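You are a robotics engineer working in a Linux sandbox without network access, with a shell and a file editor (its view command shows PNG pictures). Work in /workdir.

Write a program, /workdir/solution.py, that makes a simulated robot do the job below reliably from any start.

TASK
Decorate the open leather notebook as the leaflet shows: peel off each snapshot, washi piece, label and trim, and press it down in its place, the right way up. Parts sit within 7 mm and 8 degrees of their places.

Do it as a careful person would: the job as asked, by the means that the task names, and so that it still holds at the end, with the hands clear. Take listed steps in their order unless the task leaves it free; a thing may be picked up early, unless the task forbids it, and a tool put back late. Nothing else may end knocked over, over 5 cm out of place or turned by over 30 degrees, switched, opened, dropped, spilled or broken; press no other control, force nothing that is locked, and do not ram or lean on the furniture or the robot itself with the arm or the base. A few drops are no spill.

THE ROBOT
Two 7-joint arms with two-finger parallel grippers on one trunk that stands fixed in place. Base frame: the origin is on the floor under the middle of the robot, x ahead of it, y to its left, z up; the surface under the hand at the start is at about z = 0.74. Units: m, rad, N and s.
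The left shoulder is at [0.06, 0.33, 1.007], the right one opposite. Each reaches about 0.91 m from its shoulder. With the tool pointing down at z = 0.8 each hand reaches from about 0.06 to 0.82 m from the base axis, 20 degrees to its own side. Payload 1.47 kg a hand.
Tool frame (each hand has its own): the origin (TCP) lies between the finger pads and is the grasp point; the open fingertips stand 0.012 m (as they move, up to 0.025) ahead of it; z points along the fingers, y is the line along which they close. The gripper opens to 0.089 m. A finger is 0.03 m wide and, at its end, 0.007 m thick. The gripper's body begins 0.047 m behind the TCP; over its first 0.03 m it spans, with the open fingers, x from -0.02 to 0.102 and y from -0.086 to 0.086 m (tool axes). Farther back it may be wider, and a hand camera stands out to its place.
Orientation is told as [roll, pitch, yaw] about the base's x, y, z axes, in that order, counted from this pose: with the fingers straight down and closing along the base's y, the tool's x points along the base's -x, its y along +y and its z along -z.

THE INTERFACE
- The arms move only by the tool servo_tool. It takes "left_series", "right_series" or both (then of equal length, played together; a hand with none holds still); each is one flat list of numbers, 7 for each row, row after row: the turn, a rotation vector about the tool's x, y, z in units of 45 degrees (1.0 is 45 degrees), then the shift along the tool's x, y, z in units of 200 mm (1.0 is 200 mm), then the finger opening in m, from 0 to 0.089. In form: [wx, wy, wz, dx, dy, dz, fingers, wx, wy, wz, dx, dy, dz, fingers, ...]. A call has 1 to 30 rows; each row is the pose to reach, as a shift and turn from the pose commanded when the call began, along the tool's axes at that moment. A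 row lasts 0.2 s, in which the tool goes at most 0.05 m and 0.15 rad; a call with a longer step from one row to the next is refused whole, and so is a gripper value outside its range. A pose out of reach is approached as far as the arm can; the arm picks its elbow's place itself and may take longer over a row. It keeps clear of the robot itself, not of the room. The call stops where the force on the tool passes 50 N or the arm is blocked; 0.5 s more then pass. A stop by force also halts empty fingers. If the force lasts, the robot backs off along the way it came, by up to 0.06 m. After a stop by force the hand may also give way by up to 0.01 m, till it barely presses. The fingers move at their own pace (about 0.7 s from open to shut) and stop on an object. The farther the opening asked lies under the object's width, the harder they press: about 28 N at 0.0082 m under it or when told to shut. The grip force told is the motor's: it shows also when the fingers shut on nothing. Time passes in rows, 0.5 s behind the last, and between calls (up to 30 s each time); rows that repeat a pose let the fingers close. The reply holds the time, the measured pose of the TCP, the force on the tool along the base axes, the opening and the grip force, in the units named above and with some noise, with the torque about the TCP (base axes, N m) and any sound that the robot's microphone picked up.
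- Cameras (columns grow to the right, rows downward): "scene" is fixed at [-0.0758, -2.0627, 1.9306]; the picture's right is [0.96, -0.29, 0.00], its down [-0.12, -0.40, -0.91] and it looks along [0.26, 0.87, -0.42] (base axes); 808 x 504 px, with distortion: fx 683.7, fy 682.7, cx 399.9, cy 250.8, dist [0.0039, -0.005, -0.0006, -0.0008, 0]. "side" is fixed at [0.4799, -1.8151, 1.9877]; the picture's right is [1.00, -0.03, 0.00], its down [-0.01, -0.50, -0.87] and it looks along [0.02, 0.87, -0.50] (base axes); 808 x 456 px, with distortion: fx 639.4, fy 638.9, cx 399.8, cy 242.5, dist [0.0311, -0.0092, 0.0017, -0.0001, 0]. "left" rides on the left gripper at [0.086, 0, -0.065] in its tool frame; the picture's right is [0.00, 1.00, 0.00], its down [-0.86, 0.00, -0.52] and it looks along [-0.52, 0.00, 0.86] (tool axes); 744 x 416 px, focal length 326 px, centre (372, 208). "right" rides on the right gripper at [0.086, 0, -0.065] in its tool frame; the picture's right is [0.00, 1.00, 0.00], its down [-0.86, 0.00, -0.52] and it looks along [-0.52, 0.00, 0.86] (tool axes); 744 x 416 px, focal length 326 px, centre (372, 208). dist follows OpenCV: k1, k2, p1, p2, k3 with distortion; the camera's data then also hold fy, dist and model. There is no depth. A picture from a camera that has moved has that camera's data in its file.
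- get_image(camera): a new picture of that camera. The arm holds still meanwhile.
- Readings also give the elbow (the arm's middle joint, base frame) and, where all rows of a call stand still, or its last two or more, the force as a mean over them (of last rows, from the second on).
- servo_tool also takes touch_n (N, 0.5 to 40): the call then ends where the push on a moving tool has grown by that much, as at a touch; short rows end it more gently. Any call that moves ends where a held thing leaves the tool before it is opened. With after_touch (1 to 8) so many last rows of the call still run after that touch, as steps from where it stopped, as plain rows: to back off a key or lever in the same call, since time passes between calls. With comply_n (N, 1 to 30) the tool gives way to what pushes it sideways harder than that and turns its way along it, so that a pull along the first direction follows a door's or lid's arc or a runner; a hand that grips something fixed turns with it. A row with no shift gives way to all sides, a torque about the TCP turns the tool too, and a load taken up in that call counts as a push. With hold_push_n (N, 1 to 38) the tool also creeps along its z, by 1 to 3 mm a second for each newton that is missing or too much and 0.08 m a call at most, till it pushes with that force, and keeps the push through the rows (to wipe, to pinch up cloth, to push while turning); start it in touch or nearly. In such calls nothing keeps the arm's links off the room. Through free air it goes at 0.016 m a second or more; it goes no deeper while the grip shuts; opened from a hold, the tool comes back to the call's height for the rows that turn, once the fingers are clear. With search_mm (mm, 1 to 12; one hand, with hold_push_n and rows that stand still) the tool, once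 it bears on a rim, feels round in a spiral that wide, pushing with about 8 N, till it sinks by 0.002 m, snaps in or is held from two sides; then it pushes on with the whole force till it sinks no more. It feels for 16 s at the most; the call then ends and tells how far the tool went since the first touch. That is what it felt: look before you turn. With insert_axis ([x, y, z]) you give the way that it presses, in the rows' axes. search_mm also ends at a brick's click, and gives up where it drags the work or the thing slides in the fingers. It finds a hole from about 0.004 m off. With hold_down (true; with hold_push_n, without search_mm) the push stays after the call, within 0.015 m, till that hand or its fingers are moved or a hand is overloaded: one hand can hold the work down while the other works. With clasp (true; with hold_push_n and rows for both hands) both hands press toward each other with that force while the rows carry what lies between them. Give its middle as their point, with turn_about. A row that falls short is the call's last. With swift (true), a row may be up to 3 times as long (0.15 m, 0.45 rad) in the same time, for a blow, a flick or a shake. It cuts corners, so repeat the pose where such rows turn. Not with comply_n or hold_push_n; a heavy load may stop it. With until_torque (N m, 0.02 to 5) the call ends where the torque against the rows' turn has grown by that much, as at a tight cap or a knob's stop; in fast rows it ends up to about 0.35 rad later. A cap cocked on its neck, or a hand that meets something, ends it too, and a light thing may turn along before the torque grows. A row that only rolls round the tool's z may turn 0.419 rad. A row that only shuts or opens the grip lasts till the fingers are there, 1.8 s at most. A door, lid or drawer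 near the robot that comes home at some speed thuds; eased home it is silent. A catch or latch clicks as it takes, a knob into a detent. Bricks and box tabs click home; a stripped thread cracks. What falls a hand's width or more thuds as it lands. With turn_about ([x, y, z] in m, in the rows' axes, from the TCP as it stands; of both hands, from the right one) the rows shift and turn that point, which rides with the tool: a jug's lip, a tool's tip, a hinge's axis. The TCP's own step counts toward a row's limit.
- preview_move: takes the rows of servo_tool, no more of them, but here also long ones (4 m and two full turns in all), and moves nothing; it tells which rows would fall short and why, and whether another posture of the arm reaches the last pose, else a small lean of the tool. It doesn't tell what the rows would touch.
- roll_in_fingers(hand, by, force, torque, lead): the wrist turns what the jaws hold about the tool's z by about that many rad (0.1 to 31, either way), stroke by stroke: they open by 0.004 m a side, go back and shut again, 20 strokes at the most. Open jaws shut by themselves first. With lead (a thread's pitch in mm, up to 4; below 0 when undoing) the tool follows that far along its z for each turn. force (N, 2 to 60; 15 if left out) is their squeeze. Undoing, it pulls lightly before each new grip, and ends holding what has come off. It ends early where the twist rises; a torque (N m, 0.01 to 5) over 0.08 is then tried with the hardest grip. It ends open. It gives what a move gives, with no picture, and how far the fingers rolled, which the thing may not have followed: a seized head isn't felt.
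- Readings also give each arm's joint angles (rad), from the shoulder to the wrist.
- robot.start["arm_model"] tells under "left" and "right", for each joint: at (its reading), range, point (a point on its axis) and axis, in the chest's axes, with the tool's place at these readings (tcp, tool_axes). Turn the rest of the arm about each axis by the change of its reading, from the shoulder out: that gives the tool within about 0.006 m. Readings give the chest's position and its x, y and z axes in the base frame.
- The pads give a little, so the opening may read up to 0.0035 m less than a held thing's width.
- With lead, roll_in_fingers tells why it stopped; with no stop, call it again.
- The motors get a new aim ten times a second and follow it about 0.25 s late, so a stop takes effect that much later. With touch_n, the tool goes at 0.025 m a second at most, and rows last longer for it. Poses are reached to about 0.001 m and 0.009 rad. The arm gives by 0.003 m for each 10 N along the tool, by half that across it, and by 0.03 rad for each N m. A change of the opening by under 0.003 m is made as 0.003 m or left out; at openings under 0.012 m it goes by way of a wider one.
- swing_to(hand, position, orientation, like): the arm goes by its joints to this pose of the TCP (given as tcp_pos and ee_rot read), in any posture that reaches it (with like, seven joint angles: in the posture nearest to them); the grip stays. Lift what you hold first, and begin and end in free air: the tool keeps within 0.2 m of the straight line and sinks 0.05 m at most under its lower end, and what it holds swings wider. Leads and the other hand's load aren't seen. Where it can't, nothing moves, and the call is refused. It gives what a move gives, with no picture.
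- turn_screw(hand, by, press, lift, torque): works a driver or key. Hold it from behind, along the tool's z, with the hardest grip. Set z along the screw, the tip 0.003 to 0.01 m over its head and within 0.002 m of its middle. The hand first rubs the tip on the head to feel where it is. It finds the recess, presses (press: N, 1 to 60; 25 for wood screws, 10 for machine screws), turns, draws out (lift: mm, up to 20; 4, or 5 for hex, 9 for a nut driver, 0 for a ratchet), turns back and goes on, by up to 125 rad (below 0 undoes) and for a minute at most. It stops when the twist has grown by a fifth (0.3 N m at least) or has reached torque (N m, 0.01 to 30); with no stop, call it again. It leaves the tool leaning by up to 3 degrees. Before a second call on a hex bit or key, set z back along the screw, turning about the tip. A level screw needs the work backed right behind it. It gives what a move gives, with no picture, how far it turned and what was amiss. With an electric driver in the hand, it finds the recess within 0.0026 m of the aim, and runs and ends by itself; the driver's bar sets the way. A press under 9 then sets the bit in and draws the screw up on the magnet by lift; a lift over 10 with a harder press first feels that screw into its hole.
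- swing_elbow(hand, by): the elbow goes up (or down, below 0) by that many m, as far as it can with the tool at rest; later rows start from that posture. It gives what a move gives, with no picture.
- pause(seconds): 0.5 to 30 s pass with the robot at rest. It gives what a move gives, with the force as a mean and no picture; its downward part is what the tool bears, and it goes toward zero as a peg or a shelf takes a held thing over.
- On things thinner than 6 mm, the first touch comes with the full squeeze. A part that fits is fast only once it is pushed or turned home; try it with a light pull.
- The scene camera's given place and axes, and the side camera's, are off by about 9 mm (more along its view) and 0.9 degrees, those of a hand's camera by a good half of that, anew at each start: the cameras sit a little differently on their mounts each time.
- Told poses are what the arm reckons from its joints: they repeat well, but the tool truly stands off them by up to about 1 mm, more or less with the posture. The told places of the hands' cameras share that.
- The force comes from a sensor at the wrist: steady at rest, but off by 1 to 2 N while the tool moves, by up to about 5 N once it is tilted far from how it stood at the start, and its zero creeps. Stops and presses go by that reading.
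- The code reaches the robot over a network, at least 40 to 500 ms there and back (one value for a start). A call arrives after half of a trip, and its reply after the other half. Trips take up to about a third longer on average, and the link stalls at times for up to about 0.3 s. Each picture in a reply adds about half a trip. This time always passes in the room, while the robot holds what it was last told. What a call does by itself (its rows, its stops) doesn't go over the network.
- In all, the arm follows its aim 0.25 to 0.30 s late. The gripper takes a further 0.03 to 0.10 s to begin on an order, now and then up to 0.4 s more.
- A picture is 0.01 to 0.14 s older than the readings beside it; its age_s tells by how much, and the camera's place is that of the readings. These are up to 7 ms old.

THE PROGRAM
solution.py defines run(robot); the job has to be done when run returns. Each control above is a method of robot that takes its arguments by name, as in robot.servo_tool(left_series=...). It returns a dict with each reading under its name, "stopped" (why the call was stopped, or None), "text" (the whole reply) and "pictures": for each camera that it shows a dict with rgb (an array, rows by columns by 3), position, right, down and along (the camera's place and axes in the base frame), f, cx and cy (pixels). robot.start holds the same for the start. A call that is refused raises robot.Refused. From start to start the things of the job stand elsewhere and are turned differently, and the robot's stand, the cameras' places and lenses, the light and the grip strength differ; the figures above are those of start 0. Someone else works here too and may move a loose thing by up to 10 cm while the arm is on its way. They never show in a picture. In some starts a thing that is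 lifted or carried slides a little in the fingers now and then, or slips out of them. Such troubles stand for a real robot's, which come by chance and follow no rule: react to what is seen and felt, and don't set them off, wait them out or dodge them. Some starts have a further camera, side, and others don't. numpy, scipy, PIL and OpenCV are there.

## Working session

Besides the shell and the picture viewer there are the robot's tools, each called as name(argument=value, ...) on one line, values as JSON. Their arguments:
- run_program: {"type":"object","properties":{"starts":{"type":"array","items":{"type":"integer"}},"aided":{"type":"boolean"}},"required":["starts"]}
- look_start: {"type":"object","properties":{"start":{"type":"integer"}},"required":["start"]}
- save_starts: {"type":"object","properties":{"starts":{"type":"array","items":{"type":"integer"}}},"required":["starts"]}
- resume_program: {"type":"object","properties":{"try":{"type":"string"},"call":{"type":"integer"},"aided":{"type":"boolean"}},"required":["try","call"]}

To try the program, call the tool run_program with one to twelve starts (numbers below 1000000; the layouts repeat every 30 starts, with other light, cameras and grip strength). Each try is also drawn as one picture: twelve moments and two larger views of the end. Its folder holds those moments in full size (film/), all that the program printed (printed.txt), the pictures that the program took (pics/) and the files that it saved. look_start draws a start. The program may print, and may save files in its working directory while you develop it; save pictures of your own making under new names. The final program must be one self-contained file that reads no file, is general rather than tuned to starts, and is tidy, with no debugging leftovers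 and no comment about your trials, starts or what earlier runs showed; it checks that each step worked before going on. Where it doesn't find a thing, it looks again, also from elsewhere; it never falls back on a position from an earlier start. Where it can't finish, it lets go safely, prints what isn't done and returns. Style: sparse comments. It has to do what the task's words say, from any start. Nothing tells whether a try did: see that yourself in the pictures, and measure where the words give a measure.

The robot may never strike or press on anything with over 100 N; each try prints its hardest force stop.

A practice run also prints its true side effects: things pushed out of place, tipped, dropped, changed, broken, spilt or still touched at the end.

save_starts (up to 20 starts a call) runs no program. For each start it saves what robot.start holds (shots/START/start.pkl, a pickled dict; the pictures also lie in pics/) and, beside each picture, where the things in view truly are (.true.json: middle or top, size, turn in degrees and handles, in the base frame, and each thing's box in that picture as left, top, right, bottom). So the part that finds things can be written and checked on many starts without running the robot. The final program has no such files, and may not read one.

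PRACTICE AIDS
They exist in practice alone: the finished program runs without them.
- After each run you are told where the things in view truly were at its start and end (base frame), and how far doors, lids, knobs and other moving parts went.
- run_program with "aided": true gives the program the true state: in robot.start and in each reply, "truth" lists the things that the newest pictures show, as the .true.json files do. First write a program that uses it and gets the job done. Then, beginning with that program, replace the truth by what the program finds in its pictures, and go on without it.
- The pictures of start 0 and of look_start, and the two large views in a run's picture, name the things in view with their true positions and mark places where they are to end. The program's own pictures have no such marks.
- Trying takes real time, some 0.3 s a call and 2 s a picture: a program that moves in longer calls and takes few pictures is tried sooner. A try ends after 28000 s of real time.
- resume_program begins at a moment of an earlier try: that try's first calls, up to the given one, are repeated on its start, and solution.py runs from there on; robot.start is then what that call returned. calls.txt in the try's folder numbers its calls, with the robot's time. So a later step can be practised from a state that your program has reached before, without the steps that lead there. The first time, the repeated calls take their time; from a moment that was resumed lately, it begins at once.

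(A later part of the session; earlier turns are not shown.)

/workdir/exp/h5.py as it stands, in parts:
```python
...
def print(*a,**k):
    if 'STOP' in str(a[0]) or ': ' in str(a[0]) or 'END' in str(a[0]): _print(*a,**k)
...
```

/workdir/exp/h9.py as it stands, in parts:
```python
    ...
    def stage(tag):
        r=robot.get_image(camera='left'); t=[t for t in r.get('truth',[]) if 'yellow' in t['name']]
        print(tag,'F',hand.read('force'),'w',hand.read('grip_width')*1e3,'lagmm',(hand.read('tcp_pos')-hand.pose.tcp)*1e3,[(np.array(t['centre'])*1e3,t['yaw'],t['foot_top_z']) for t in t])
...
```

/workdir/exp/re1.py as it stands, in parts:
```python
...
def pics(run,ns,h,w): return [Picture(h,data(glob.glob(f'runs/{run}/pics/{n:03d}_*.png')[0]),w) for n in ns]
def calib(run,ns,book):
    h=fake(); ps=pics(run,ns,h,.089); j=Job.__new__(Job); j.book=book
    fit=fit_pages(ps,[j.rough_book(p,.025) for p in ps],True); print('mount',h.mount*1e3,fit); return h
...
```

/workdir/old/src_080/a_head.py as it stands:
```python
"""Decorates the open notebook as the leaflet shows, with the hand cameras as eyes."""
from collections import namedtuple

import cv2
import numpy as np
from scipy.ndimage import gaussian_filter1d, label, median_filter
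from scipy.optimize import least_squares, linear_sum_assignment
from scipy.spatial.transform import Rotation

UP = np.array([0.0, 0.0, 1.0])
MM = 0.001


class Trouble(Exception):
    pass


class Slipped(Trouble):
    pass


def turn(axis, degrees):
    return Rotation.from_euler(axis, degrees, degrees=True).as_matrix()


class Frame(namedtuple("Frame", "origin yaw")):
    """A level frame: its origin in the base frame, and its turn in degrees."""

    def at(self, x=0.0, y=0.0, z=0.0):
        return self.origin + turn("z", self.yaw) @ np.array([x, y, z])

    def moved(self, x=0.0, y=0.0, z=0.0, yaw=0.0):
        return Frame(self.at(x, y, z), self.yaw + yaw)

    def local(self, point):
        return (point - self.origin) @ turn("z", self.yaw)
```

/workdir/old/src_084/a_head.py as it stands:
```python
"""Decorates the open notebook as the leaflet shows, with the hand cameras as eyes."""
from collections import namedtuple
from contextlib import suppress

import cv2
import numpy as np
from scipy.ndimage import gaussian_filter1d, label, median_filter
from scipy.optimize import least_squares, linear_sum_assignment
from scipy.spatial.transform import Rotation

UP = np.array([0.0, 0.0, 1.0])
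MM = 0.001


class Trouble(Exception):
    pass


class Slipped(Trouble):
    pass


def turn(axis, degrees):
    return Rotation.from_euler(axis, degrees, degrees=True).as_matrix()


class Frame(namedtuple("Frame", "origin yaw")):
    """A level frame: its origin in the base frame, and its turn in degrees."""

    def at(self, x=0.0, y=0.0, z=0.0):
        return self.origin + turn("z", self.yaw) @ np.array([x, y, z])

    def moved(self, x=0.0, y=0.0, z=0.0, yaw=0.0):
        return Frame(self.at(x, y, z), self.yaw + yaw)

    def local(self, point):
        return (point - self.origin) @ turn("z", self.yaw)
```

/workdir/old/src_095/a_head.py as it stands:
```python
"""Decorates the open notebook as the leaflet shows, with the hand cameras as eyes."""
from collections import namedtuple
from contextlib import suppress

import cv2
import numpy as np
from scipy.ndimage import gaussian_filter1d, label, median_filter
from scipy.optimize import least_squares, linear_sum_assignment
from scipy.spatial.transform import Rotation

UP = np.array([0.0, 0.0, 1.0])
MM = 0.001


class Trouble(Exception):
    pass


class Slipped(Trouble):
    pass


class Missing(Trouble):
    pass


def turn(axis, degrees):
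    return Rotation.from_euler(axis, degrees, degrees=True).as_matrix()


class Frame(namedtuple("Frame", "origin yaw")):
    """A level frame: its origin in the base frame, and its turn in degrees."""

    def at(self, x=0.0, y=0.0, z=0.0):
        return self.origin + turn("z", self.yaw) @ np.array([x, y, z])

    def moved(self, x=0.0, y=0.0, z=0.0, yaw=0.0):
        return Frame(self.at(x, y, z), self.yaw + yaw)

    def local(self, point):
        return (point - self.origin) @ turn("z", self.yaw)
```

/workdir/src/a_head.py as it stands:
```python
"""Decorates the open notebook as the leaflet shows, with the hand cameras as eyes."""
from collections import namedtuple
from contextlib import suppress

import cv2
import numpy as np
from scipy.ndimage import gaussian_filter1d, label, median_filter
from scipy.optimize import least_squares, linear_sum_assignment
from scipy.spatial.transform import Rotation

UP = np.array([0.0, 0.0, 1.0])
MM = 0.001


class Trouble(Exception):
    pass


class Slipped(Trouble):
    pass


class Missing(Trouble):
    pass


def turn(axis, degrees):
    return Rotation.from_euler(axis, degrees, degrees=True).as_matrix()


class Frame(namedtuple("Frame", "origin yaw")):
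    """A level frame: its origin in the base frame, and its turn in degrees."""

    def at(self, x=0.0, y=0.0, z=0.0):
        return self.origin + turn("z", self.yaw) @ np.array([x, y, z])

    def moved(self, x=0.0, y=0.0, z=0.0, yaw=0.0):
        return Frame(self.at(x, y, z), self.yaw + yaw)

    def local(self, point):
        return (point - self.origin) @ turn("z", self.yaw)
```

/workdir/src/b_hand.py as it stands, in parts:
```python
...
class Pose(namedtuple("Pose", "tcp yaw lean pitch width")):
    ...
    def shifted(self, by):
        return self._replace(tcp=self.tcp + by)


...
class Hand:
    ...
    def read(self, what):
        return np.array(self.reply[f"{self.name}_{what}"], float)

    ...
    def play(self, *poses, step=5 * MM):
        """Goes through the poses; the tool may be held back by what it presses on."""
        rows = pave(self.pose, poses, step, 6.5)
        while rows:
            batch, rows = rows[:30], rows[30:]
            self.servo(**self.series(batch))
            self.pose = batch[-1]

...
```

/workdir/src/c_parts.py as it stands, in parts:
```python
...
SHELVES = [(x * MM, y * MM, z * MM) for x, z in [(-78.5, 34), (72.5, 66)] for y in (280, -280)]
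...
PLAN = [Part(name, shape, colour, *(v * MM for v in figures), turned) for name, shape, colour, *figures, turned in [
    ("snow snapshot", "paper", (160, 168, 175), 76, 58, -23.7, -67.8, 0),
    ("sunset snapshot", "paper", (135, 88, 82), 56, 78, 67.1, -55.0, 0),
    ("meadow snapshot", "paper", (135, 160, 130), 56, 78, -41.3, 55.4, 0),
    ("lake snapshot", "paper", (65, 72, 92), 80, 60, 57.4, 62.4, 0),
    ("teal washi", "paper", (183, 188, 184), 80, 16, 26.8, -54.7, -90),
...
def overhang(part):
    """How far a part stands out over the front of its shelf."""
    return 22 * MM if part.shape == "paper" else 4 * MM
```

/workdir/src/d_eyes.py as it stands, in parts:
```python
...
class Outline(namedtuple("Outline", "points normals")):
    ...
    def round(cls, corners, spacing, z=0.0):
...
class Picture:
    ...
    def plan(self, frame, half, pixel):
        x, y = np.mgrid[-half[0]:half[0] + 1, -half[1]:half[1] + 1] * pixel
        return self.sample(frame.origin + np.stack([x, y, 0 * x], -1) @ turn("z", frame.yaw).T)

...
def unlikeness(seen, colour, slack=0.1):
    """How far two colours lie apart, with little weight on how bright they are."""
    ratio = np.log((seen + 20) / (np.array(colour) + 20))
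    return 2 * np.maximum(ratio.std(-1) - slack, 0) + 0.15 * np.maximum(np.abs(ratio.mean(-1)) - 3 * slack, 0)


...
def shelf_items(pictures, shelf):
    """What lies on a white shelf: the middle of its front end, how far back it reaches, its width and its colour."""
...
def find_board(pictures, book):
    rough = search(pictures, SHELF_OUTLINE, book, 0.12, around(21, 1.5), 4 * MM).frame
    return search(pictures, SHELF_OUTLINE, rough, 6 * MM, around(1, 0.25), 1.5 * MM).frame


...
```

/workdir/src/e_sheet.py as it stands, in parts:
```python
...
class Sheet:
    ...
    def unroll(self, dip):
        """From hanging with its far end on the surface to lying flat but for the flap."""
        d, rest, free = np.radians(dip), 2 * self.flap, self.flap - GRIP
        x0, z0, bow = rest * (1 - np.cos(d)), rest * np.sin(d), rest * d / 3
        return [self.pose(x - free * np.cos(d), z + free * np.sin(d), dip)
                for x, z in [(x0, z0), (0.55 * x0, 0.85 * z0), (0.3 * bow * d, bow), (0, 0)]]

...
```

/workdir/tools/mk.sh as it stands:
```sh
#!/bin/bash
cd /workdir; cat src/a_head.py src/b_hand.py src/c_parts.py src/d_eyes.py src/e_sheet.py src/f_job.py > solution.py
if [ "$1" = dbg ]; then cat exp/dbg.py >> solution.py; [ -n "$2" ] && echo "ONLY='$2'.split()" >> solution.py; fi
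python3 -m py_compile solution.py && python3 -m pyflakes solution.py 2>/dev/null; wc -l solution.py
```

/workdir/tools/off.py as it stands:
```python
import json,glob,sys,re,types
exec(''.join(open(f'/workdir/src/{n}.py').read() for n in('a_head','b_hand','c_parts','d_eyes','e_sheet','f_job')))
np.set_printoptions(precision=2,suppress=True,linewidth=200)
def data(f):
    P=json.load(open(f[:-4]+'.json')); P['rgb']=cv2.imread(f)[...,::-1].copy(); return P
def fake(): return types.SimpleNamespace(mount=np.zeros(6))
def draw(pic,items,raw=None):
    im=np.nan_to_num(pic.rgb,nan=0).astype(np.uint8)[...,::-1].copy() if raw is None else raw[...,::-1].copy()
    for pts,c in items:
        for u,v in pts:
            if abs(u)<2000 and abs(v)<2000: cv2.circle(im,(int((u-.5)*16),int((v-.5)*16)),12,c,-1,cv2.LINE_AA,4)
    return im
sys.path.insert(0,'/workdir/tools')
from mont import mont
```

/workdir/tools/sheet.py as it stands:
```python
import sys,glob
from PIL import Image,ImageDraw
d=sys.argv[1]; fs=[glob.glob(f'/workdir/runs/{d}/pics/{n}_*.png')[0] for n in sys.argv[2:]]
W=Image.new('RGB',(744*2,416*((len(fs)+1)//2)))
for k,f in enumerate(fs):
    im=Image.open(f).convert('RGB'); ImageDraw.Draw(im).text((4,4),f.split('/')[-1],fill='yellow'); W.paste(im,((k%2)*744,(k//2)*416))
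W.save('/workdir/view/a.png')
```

```bash
cd /workdir && tools/mk.sh && cmp solution.py old/solution_095.py; ls runs/096_start138/pics/*.png | xargs -n1 basename | tr '\n' ' '
```

```text
1136 solution.py
443_left.png 445_left.png 447_left.png 449_left.png 451_left.png 453_left.png 
```

```bash
cd /workdir && python3 tools/sheet.py 096_start138 443 445 447 449 451 453
```

```text
(no output)
```

View /workdir/view/a.png

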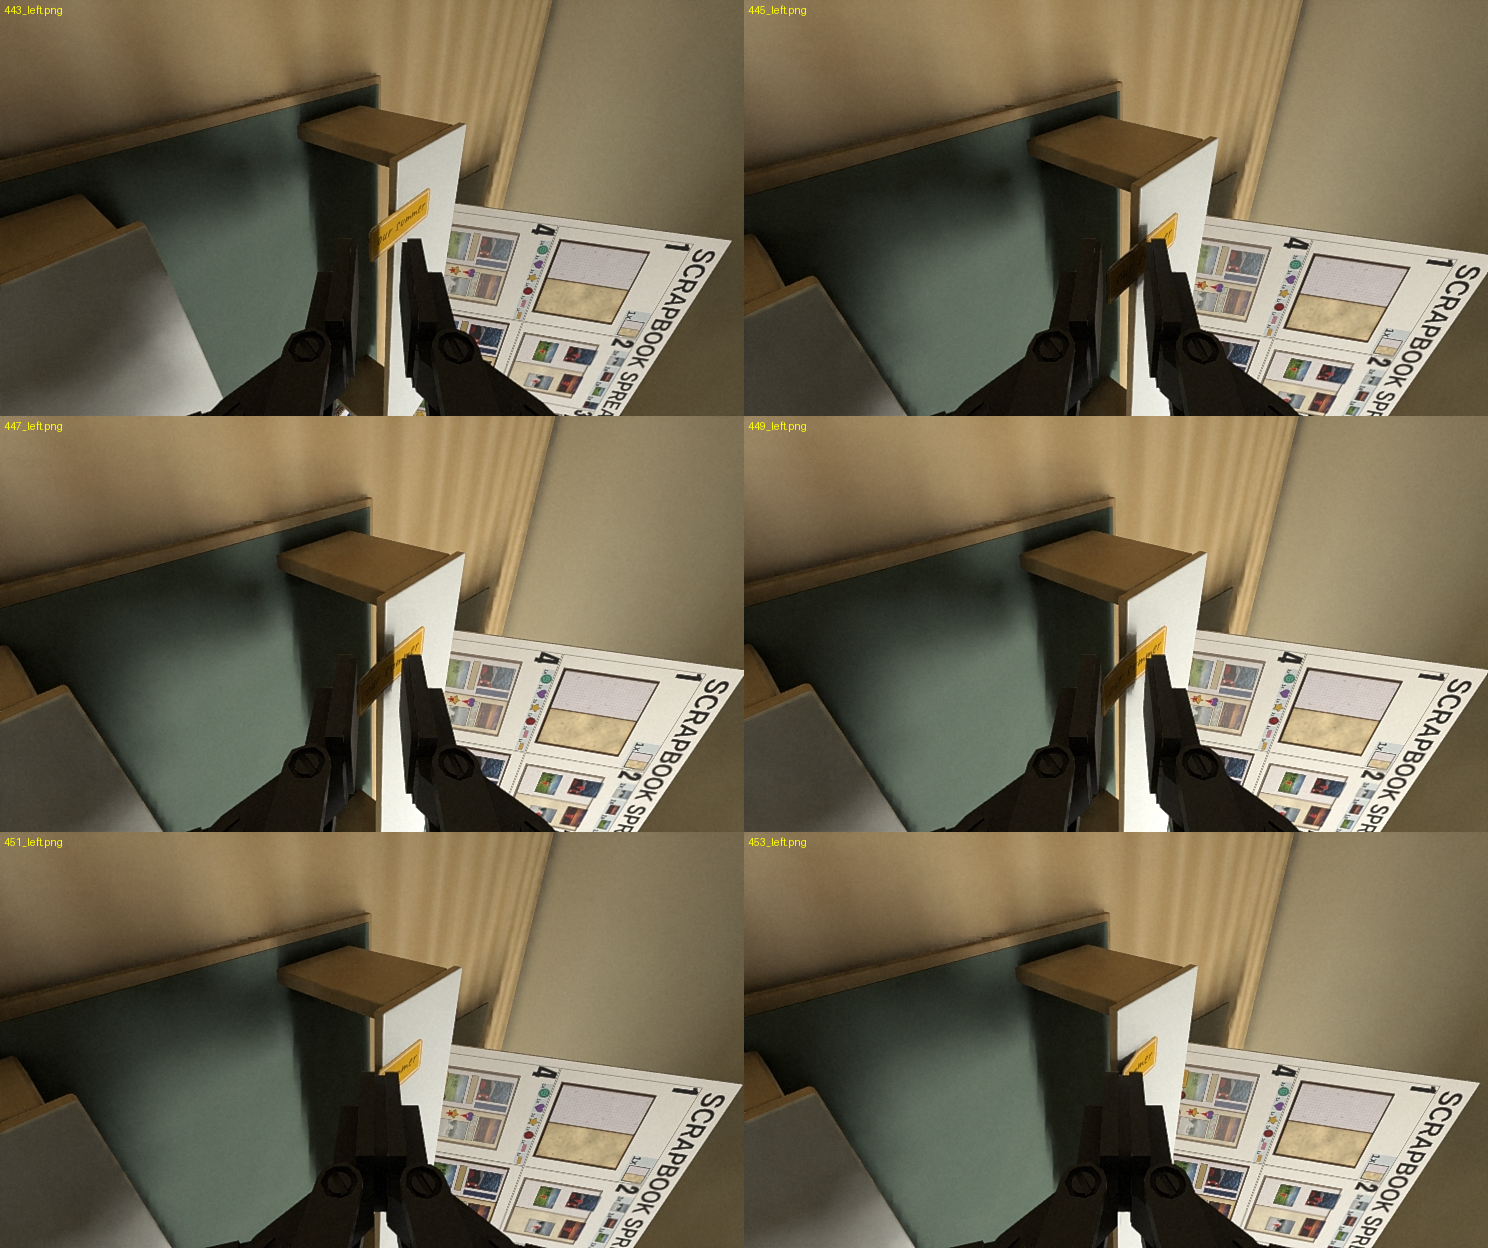

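```bash
cd /workdir && for d in runs/0[5-9]*; do n=$(wc -l < $d/calls.txt 2>/dev/null); l=$(grep -h "left the tool\|not between the fingers" $d/printed.txt | grep -v "STOP" | cut -c1-70 | tr '\n' '|'); [ "$n" -gt 380 ] && echo "$(basename $d) $n $l"; done
```

```text
052_start4 470 
055_start39 446 
060_start47 593 
061_start47 489 
062_start33 563 yellow label: it is not between the fingers|yellow label: it is not between the fingers|
062_start34 656 sunset snapshot: the right hand was stopped: stopped in row 7 (right h|teal washi: it is not between the fingers|teal washi: it is not between the fingers|teal washi: it is not between the fingers|
062_start46 585 
062_start81 580 meadow snapshot: the left hand was stopped: stopped in row 10 (left ha|beige washi: the left hand was stopped: stopped in row 9 (left hand): |blue washi: it is not between the fingers|
067_start34 732 lake snapshot: it is not between the fingers|lake snapshot: it is not between the fingers|teal washi: it is not between the fingers|purple heart: it is not between the fingers|
067_start81 523 
069_start31 408 sunset snapshot: the left hand was stopped: stopped in row 7 (left han|sunset snapshot: the left hand was stopped: stopped in row 7 (left han|sunset snapshot: the left hand was stopped: stopped in row 6 (left han|gold star: it is not between the fingers|
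069_start34 421 snow snapshot: it is not between the fingers|sunset snapshot: the left hand was stopped: stopped in row 6 (left han|sunset snapshot: the left hand was stopped: stopped in row 1 (left han|lake snapshot: it is not between the fingers|teal washi: it is not between the fingers|gold star: it is not between the fingers|
069_start39 444 sunset snapshot: the left hand was stopped: stopped in row 7 (left han|sunset snapshot: the left hand was stopped: stopped in row 7 (left han|sunset snapshot: the left hand was stopped: stopped in row 6 (left han|sunset snapshot: the left hand was stopped: stopped in row 2 (left han|teal washi: it is not between the fingers|gold star: it is not between the fingers|
078_start64 746 blue washi: the left hand was stopped: stopped in row 4 (left hand): t|
078_start91 484 
081_start111 698 
081_start115 542 
081_start80 591 
081_start99 472 
084_start110 481 
084_start141 517 
084_start145 527 
084_start94 512 
091_start145 744 
093_start145 706 
095_start125 497 
095_start129 481 
095_start134 563 yellow label: it is not between the fingers|
095_start136 502 
095_start138 558 yellow label: the left hand was stopped: stopped in row 3 (left hand):|
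095_start144 519 
096_start138 403 
```

```bash
cd /workdir && cat > exp/re2.py <<'EOF'
exec(open('/workdir/exp/re1.py').read().split("if __name__")[0])
def pic(run,n,h,w): return pics(run,[n],h,w)[0]
def show(run,book,cl,cr,pairs,parts):
    hl=calib(run,cl,book); hr=calib(run,cr,book)
    for a,b,w in pairs:
        ps=[pic(run,a,hl,w),pic(run,b,hr,0)]
        board=find_board(ps,book); print(run,a,b,board)
        for shelf in SHELVES:
            for f,back,width,col in shelf_items(ps,board.moved(*shelf)):
                print('   ',f.origin*1e3,round(back*1e3),round(width*1e3),col,[ (p.name,round(abs(back-p.length+overhang(p))/.04,2),round(abs(width-p.width)/.03,2),round(unlikeness(col,p.colour,0),2)) for p in parts])
show('095_start138',Frame(np.array([.59,0,.753]),0),[17,36,43,45,48,50],[18,55,58,64,67,69],[(17,18,.089),(479,480,.03),(504,505,.03)],[PLAN[9]])
EOF
python3 exp/re2.py
```

```text
mount [-1.9   3.09 -9.31 -6.13 -9.26  0.04] Fit(frame=Frame(origin=array([0.59, 0.  , 0.75]), yaw=np.float64(-0.10712356998742337)), score=np.float64(0.9363360762234734), support=np.int64(2162))
mount [ -2.16  -6.05 -12.95   1.08   0.11   6.68] Fit(frame=Frame(origin=array([ 0.59, -0.  ,  0.75]), yaw=np.float64(0.10044870544701501)), score=np.float64(0.8868598650258039), support=np.int64(2234))
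095_start138 17 18 Frame(origin=array([0.59, 0.  , 0.75]), yaw=np.float64(0.0))
    [480.5 166.  787. ] 58 16 [174.54 176.65 177.33] [('yellow label', 0.76, 0.05, np.float64(1.1))]
    [480.5 215.5 787. ] 58 16 [176.87 160.94 119.3 ] [('yellow label', 0.76, 0.05, np.float64(0.78))]
    [480.5  291.25 787.  ] 20 27 [147.28  54.27  57.62] [('yellow label', 0.21, 0.3, np.float64(0.89))]
    [480.5  361.75 787.  ] 18 30 [209.86 168.96  69.22] [('yellow label', 0.25, 0.4, np.float64(0.24))]
    [ 480.5  -361.75  787.  ] 18 24 [ 89.07 146.53 135.61] [('yellow label', 0.25, 0.2, np.float64(1.29))]
    [ 480.5  -291.25  787.  ] 18 27 [116.22  80.87 142.08] [('yellow label', 0.25, 0.3, np.float64(1.35))]
    [ 480.5 -215.5  787. ] 57 16 [ 62.03  70.48 109.96] [('yellow label', 0.72, 0.05, np.float64(1.5))]
    [ 480.5 -166.   787. ] 57 16 [200.81 120.13 117.76] [('yellow label', 0.72, 0.05, np.float64(0.83))]
    [631.5 193.  819. ] 34 80 [135.8  162.34 160.59] [('yellow label', 0.16, 2.05, np.float64(1.17))]
    [631.5  298.75 819.  ] 58 60 [58.73 75.3  99.38] [('yellow label', 0.76, 1.4, np.float64(1.44))]
    [631.5 383.5 819. ] 32 20 [211.66 163.93  44.39] [('yellow label', 0.09, 0.05, np.float64(0.07))]
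    [ 631.5 -382.   819. ] 27 16 [217.81 149.95 169.48] [('yellow label', 0.03, 0.05, np.float64(1.02))]
    [ 631.5 -298.   819. ] 52 58 [164.67 174.44 182.6 ] [('yellow label', 0.61, 1.35, np.float64(1.16))]
    [ 631.5 -191.5  819. ] 33 80 [164.59 115.69 103.67] [('yellow label', 0.12, 2.05, np.float64(0.8))]
095_start138 479 480 Frame(origin=array([0.59, 0.  , 0.75]), yaw=np.float64(-0.25))
    [481.77 291.73 787.  ] 21 27 [136.88  55.89  58.75] [('yellow label', 0.18, 0.3, np.float64(0.88))]
    [482.08 362.23 787.  ] 16 30 [155.42 121.98  45.9 ] [('yellow label', 0.29, 0.4, np.float64(0.24))]
    [ 478.92 -361.26  787.  ] 20 24 [ 80.68 132.39 122.  ] [('yellow label', 0.21, 0.2, np.float64(1.29))]
    [ 479.23 -290.76  787.  ] 21 27 [111.34  78.95 132.83] [('yellow label', 0.18, 0.3, np.float64(1.33))]
    [633.14 376.57 819.  ] 5 6 [217.61 213.41 178.26] [('yellow label', 0.59, 0.4, np.float64(0.95))]
    [633.18 385.57 819.  ] 14 9 [223.45 221.2  205.88] [('yellow label', 0.36, 0.3, np.float64(1.05))]
095_start138 504 505 Frame(origin=array([0.59, 0.  , 0.75]), yaw=np.float64(-0.25))
    [481.77 290.23 787.  ] 21 27 [149.72  61.81  64.88] [('yellow label', 0.18, 0.3, np.float64(0.87))]
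    [482.08 361.48 787.  ] 18 28 [186.32 150.77  63.57] [('yellow label', 0.25, 0.35, np.float64(0.27))]
    [ 478.92 -361.26  787.  ] 20 24 [ 95.52 158.32 147.53] [('yellow label', 0.21, 0.2, np.float64(1.3))]
    [ 479.23 -290.76  787.  ] 21 27 [137.41  98.09 161.11] [('yellow label', 0.18, 0.3, np.float64(1.3))]
```

```bash
cd /workdir && cat >> exp/h9.py <<'EOF'
    flat, *lifting = sheet.unroll(dip)[::-1]; d=hand.pose.tcp - flat.tcp
    for k,pose in enumerate(lifting):
        try: hand.play(pose.shifted(d), step=6 * MM)
        except Trouble as t: print(t)
        stage(f'unroll{k}')
EOF
cat src/a_head.py src/b_hand.py src/c_parts.py src/d_eyes.py src/e_sheet.py src/f_job.py exp/h9.py > solution.py
```

```text
(no output)
```

resume_program(try="095_start134", call=385, aided=true)

```text
start 134: the program ran to its end; ended at 692 s after 17 calls; force stops 0; side effects: spread summer is still touched; picture: runs/097_start134/film.png
truly, at the start (base frame, m): small lake snapshot middle [0.498, 0.297, 0.819], turned -90.0 degrees; small meadow snapshot middle [0.486, 0.192, 0.819], turned -90.0 degrees; small sunset snapshot middle [0.486, -0.192, 0.819], turned -90.0 degrees; small snow snapshot middle [0.496, -0.297, 0.819], turned -90.0 degrees; long beige washi piece middle [0.348, 0.215, 0.787], turned 0.0 degrees; long teal washi piece middle [0.348, 0.165, 0.787], turned 0.0 degrees; long red washi piece middle [0.348, -0.165, 0.787], turned 0.0 degrees; long blue washi piece middle [0.348, -0.215, 0.787], turned 0.0 degrees; yellow caption label middle [0.485, 0.382, 0.819], turned 0.0 degrees; pink caption label middle [0.485, -0.382, 0.819], turned 0.0 degrees; stick-on wax seal middle [0.337, 0.29, 0.79], turned -90.0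 degrees; stick-on gold star middle [0.338, 0.36, 0.79], turned -90.0 degrees; stick-on purple heart middle [0.337, -0.29, 0.79], turned -90.0 degrees; stick-on mint button middle [0.337, -0.36, 0.79], turned -90.0 degrees; sticker project board middle [0.405, 0.0, 0.779], turned -90.0 degrees; open leather notebook middle [0.44, 0.0, 0.75], turned -90.0 degrees
truly, at the end (base frame, m): small lake snapshot middle [0.498, 0.068, 0.753], turned -90.0 degrees; small meadow snapshot middle [0.397, 0.059, 0.753], turned -89.0 degrees; small sunset snapshot middle [0.506, -0.052, 0.753], turned -89.0 degrees; small snow snapshot middle [0.417, -0.061, 0.753], turned -89.0 degrees; long beige washi piece middle [0.443, 0.064, 0.753], turned -90.0 degrees; long teal washi piece middle [0.467, -0.048, 0.753], turned -90.0 degrees; long red washi piece middle [0.368, -0.055, 0.753], turned -92.0 degrees; long blue washi piece middle [0.497, 0.02, 0.753], turned -2.0 degrees; yellow caption label middle [0.501, 0.381, 0.846], turned 0.0 degrees; pink caption label middle [0.349, -0.069, 0.753], turned -92.0 degrees; stick-on wax seal middle [0.339, 0.29, 0.79], turned -90.0 degrees; stick-on gold star middle [0.34, 0.36, 0.79], turned -90.0 degrees; stick-on purple heart middle [0.338, -0.29, 0.79], turned -90.0 degrees; stick-on mint button middle [0.338, -0.36, 0.79], turned -90.0 degrees; scrapbook spread leaflet middle [0.73, 0.117, 0.873], turned -80.0 degrees; open leather notebook middle [0.439, 0.006, 0.75], turned -90.0 degrees
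grasp (270, 1, 62, 68) [487.2 380.9 819.9] -0.06896539456539585 Pose(tcp=array([0.5, 0.4, 0.9]), yaw=np.float64(-90.06896539456541), lean=np.float64(27.90304462287109), pitch=np.float64(-0.2291831180523293), width=array(0.)) [-1.4 -0.8  1.3  2.7  1.6  0.7  0.3]
start F [ 0.1 -0.3  0.6] w 41.2 lagmm [0. 0. 0.] [(array([487., 382., 819.]), 0.0, [0.819, 0.819])]
deep F [ 0.2 -0.3  0.6] w 41.2 lagmm [ 0.9  0.3 -0.5] [(array([487., 382., 819.]), 0.0, [0.819, 0.819])]
half F [ 0.  -0.2  0.6] w 41.2 lagmm [ 0.2  0.4 -0.2] [(array([488., 382., 823.]), 0.0, [0.819, 0.827])]
scooped F [ 0.2 -0.2  0.4] w 41.2 lagmm [ 0.4  0.7 -0.2] [(array([489., 382., 825.]), 0.0, [0.819, 0.83])]
pinched F [ 0.3 -0.5  0.4] w 0.4 lagmm [ 0.7  1.  -0.4] [(array([492., 381., 827.]), 0.0, [0.819, 0.835])]
lifted F [0.2 0.1 0.4] w 0.4 lagmm [ 0.8  0.6 -0.7] [(array([492., 381., 829.]), 0.0, [0.819, 0.838])]
unroll0 F [ 0.2 -0.1  0.3] w 0.4 lagmm [0.2 0.6 0.1] [(array([494., 381., 835.]), 0.0, [0.819, 0.851])]
unroll1 F [ 0.  -0.1  0.6] w 0.4 lagmm [ 0.6  0.6 -0.3] [(array([493., 381., 841.]), 0.0, [0.819, 0.864])]
unroll2 F [ 0.  -0.3  0.3] w 0.4 lagmm [ 0.4  0.8 -0.4] [(array([501., 381., 846.]), 0.0, [0.823, 0.868])]
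```

resume_program(try="095_start138", call=392, aided=true)

```text
start 138: the program ran to its end; ended at 738 s after 17 calls; force stops 0; side effects: spread summer is still touched; picture: runs/098_start138/film.png
truly, at the start (base frame, m): small lake snapshot middle [0.648, 0.297, 0.819], turned -90.0 degrees; small meadow snapshot middle [0.636, 0.192, 0.819], turned -90.0 degrees; small sunset snapshot middle [0.636, -0.192, 0.819], turned -90.0 degrees; small snow snapshot middle [0.646, -0.297, 0.819], turned -90.0 degrees; long beige washi piece middle [0.498, 0.215, 0.787], turned 0.0 degrees; long teal washi piece middle [0.498, 0.165, 0.787], turned 0.0 degrees; long red washi piece middle [0.498, -0.165, 0.787], turned 0.0 degrees; long blue washi piece middle [0.498, -0.215, 0.787], turned 0.0 degrees; yellow caption label middle [0.635, 0.382, 0.819], turned 0.0 degrees; pink caption label middle [0.635, -0.382, 0.819], turned 0.0 degrees; stick-on wax seal middle [0.487, 0.29, 0.79], turned -90.0 degrees; stick-on gold star middle [0.488, 0.36, 0.79], turned -90.0 degrees; stick-on purple heart middle [0.487, -0.29, 0.79], turned -90.0 degrees; stick-on mint button middle [0.487, -0.36, 0.79], turned -90.0 degrees; sticker project board middle [0.555, 0.0, 0.779], turned -90.0 degrees; open leather notebook middle [0.59, 0.0, 0.75], turned -90.0 degrees
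truly, at the end (base frame, m): small lake snapshot middle [0.648, 0.066, 0.753], turned -90.0 degrees; small meadow snapshot middle [0.548, 0.056, 0.753], turned -89.0 degrees; small sunset snapshot middle [0.657, -0.052, 0.753], turned -89.0 degrees; small snow snapshot middle [0.567, -0.067, 0.753], turned -90.0 degrees; long beige washi piece middle [0.594, 0.06, 0.753], turned -90.0 degrees; long teal washi piece middle [0.62, -0.053, 0.753], turned -90.0 degrees; long red washi piece middle [0.52, -0.058, 0.753], turned -90.0 degrees; long blue washi piece middle [0.65, 0.017, 0.753], turned 0.0 degrees; yellow caption label middle [0.643, 0.381, 0.839], turned 0.0 degrees; pink caption label middle [0.501, -0.07, 0.753], turned -93.0 degrees; stick-on wax seal middle [0.489, 0.29, 0.79], turned -90.0 degrees; stick-on gold star middle [0.491, 0.36, 0.79], turned -90.0 degrees; stick-on purple heart middle [0.487, -0.29, 0.79], turned -90.0 degrees; stick-on mint button middle [0.487, -0.36, 0.79], turned -90.0 degrees; open leather notebook middle [0.589, 0.002, 0.75], turned -90.0 degrees; sticker project board middle [0.557, 0.0, 0.779], turned -90.0 degrees
grasp (270, 1, 38, 68) [639.2 381.1 817.7] -0.298148512617729 Pose(tcp=array([0.6, 0.4, 0.8]), yaw=np.float64(-90.29814851261774), lean=np.float64(51.909976238852586), pitch=np.float64(0.0), width=array(0.)) [-1.8 -0.8  1.8  2.4  2.4  0.7 -0.3]
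start F [-0.3 -0.5  0.4] w 16.8 lagmm [0. 0. 0.] [(array([638., 381., 819.]), 0.0, [0.819, 0.819])]
deep F [-0.6 -0.4  0. ] w 16.8 lagmm [-0.7 -0.6  0.5] [(array([638., 381., 819.]), 0.0, [0.819, 0.819])]
half F [-0.4 -0.7 -0.1] w 16.8 lagmm [-0.8  0.3  0.6] [(array([638., 381., 820.]), 0.0, [0.819, 0.821])]
scooped F [-0.3 -0.6  0. ] w 16.8 lagmm [-1.   0.2  0.3] [(array([638., 381., 821.]), 0.0, [0.819, 0.822])]
pinched F [ 0.  -0.5 -0.1] w 0.4 lagmm [-0.6  0.5  0.6] [(array([640., 381., 824.]), 0.0, [0.819, 0.83])]
lifted F [-0.1 -0.3  0. ] w 0.4 lagmm [-0.4  0.3  0.7] [(array([639., 381., 827.]), 0.0, [0.819, 0.834])]
unroll0 F [-0.3 -0.5 -0.1] w 0.4 lagmm [-0.   0.4  0.4] [(array([640., 381., 830.]), 0.0, [0.819, 0.841])]
unroll1 F [-0.3 -0.7  0. ] w 0.4 lagmm [-0.4  0.4  1. ] [(array([640., 381., 836.]), 0.0, [0.82, 0.852])]
unroll2 F [-0.3 -0.6  0. ] w 0.4 lagmm [-0.5  0.7  0.7] [(array([643., 381., 839.]), 0.0, [0.823, 0.855])]
```

```bash
cd /workdir && tools/mk.sh; cat runs/097*/printed.txt runs/098*/printed.txt; ls runs/097*/pics/*.png | xargs -n1 basename | tr '\n' ' '
```

```text
1136 solution.py
grasp (270, 1, 62, 68) [487.2 380.9 819.9] -0.06896539456539585 Pose(tcp=array([0.5, 0.4, 0.9]), yaw=np.float64(-90.06896539456541), lean=np.float64(27.90304462287109), pitch=np.float64(-0.2291831180523293), width=array(0.)) [-1.4 -0.8  1.3  2.7  1.6  0.7  0.3]
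start F [ 0.1 -0.3  0.6] w 41.2 lagmm [0. 0. 0.] [(array([487., 382., 819.]), 0.0, [0.819, 0.819])]
deep F [ 0.2 -0.3  0.6] w 41.2 lagmm [ 0.9  0.3 -0.5] [(array([487., 382., 819.]), 0.0, [0.819, 0.819])]
half F [ 0.  -0.2  0.6] w 41.2 lagmm [ 0.2  0.4 -0.2] [(array([488., 382., 823.]), 0.0, [0.819, 0.827])]
scooped F [ 0.2 -0.2  0.4] w 41.2 lagmm [ 0.4  0.7 -0.2] [(array([489., 382., 825.]), 0.0, [0.819, 0.83])]
pinched F [ 0.3 -0.5  0.4] w 0.4 lagmm [ 0.7  1.  -0.4] [(array([492., 381., 827.]), 0.0, [0.819, 0.835])]
lifted F [0.2 0.1 0.4] w 0.4 lagmm [ 0.8  0.6 -0.7] [(array([492., 381., 829.]), 0.0, [0.819, 0.838])]
unroll0 F [ 0.2 -0.1  0.3] w 0.4 lagmm [0.2 0.6 0.1] [(array([494., 381., 835.]), 0.0, [0.819, 0.851])]
unroll1 F [ 0.  -0.1  0.6] w 0.4 lagmm [ 0.6  0.6 -0.3] [(array([493., 381., 841.]), 0.0, [0.819, 0.864])]
unroll2 F [ 0.  -0.3  0.3] w 0.4 lagmm [ 0.4  0.8 -0.4] [(array([501., 381., 846.]), 0.0, [0.823, 0.868])]
grasp (270, 1, 38, 68) [639.2 381.1 817.7] -0.298148512617729 Pose(tcp=array([0.6, 0.4, 0.8]), yaw=np.float64(-90.29814851261774), lean=np.float64(51.909976238852586), pitch=np.float64(0.0), width=array(0.)) [-1.8 -0.8  1.8  2.4  2.4  0.7 -0.3]
start F [-0.3 -0.5  0.4] w 16.8 lagmm [0. 0. 0.] [(array([638., 381., 819.]), 0.0, [0.819, 0.819])]
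deep F [-0.6 -0.4  0. ] w 16.8 lagmm [-0.7 -0.6  0.5] [(array([638., 381., 819.]), 0.0, [0.819, 0.819])]
half F [-0.4 -0.7 -0.1] w 16.8 lagmm [-0.8  0.3  0.6] [(array([638., 381., 820.]), 0.0, [0.819, 0.821])]
scooped F [-0.3 -0.6  0. ] w 16.8 lagmm [-1.   0.2  0.3] [(array([638., 381., 821.]), 0.0, [0.819, 0.822])]
pinched F [ 0.  -0.5 -0.1] w 0.4 lagmm [-0.6  0.5  0.6] [(array([640., 381., 824.]), 0.0, [0.819, 0.83])]
lifted F [-0.1 -0.3  0. ] w 0.4 lagmm [-0.4  0.3  0.7] [(array([639., 381., 827.]), 0.0, [0.819, 0.834])]
unroll0 F [-0.3 -0.5 -0.1] w 0.4 lagmm [-0.   0.4  0.4] [(array([640., 381., 830.]), 0.0, [0.819, 0.841])]
unroll1 F [-0.3 -0.7  0. ] w 0.4 lagmm [-0.4  0.4  1. ] [(array([640., 381., 836.]), 0.0, [0.82, 0.852])]
unroll2 F [-0.3 -0.6  0. ] w 0.4 lagmm [-0.5  0.7  0.7] [(array([643., 381., 839.]), 0.0, [0.823, 0.855])]
434_left.png 436_left.png 438_left.png 440_left.png 442_left.png 444_left.png 446_left.png 448_left.png 450_left.png 
```

```bash
cd /workdir && cat > exp/re2.py <<'EOF'
exec(open('/workdir/exp/re1.py').read().split("if __name__")[0])
def pic(run,n,h,w): return pics(run,[n],h,w)[0]
out=[]
def show(run,book,cl,cr,pairs):
    hl=calib(run,cl,book); hr=calib(run,cr,book)
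    for a,b,w in pairs:
        ps=[pic(run,a,hl,w),pic(run,b,hr,.03)]
        board=find_board(ps,book)
        pl=ps[0].plan(board.moved(*SHELVES[2]),(50,150),MM)
        out.append(np.hstack([np.nan_to_num(ps[0].rgb,nan=0)[...,::-1],cv2.resize(np.nan_to_num(pl,nan=0)[::-1,::-1,::-1],(744,416))]))
show('095_start138',Frame(np.array([.59,0,.753]),0),[17,36,43,45,48,50],[18,55,58,64,67,69],[(17,18,.089),(479,480,.03),(504,505,.06)])
cv2.imwrite('view/a.png',np.vstack(out).astype(np.uint8))
EOF
python3 exp/re2.py
```

```text
mount [-1.9   3.09 -9.31 -6.13 -9.26  0.04] Fit(frame=Frame(origin=array([0.59, 0.  , 0.75]), yaw=np.float64(-0.10712356998742337)), score=np.float64(0.9363360762234734), support=np.int64(2162))
mount [ -2.16  -6.05 -12.95   1.08   0.11   6.68] Fit(frame=Frame(origin=array([ 0.59, -0.  ,  0.75]), yaw=np.float64(0.10044870544701501)), score=np.float64(0.8868598650258039), support=np.int64(2234))
```

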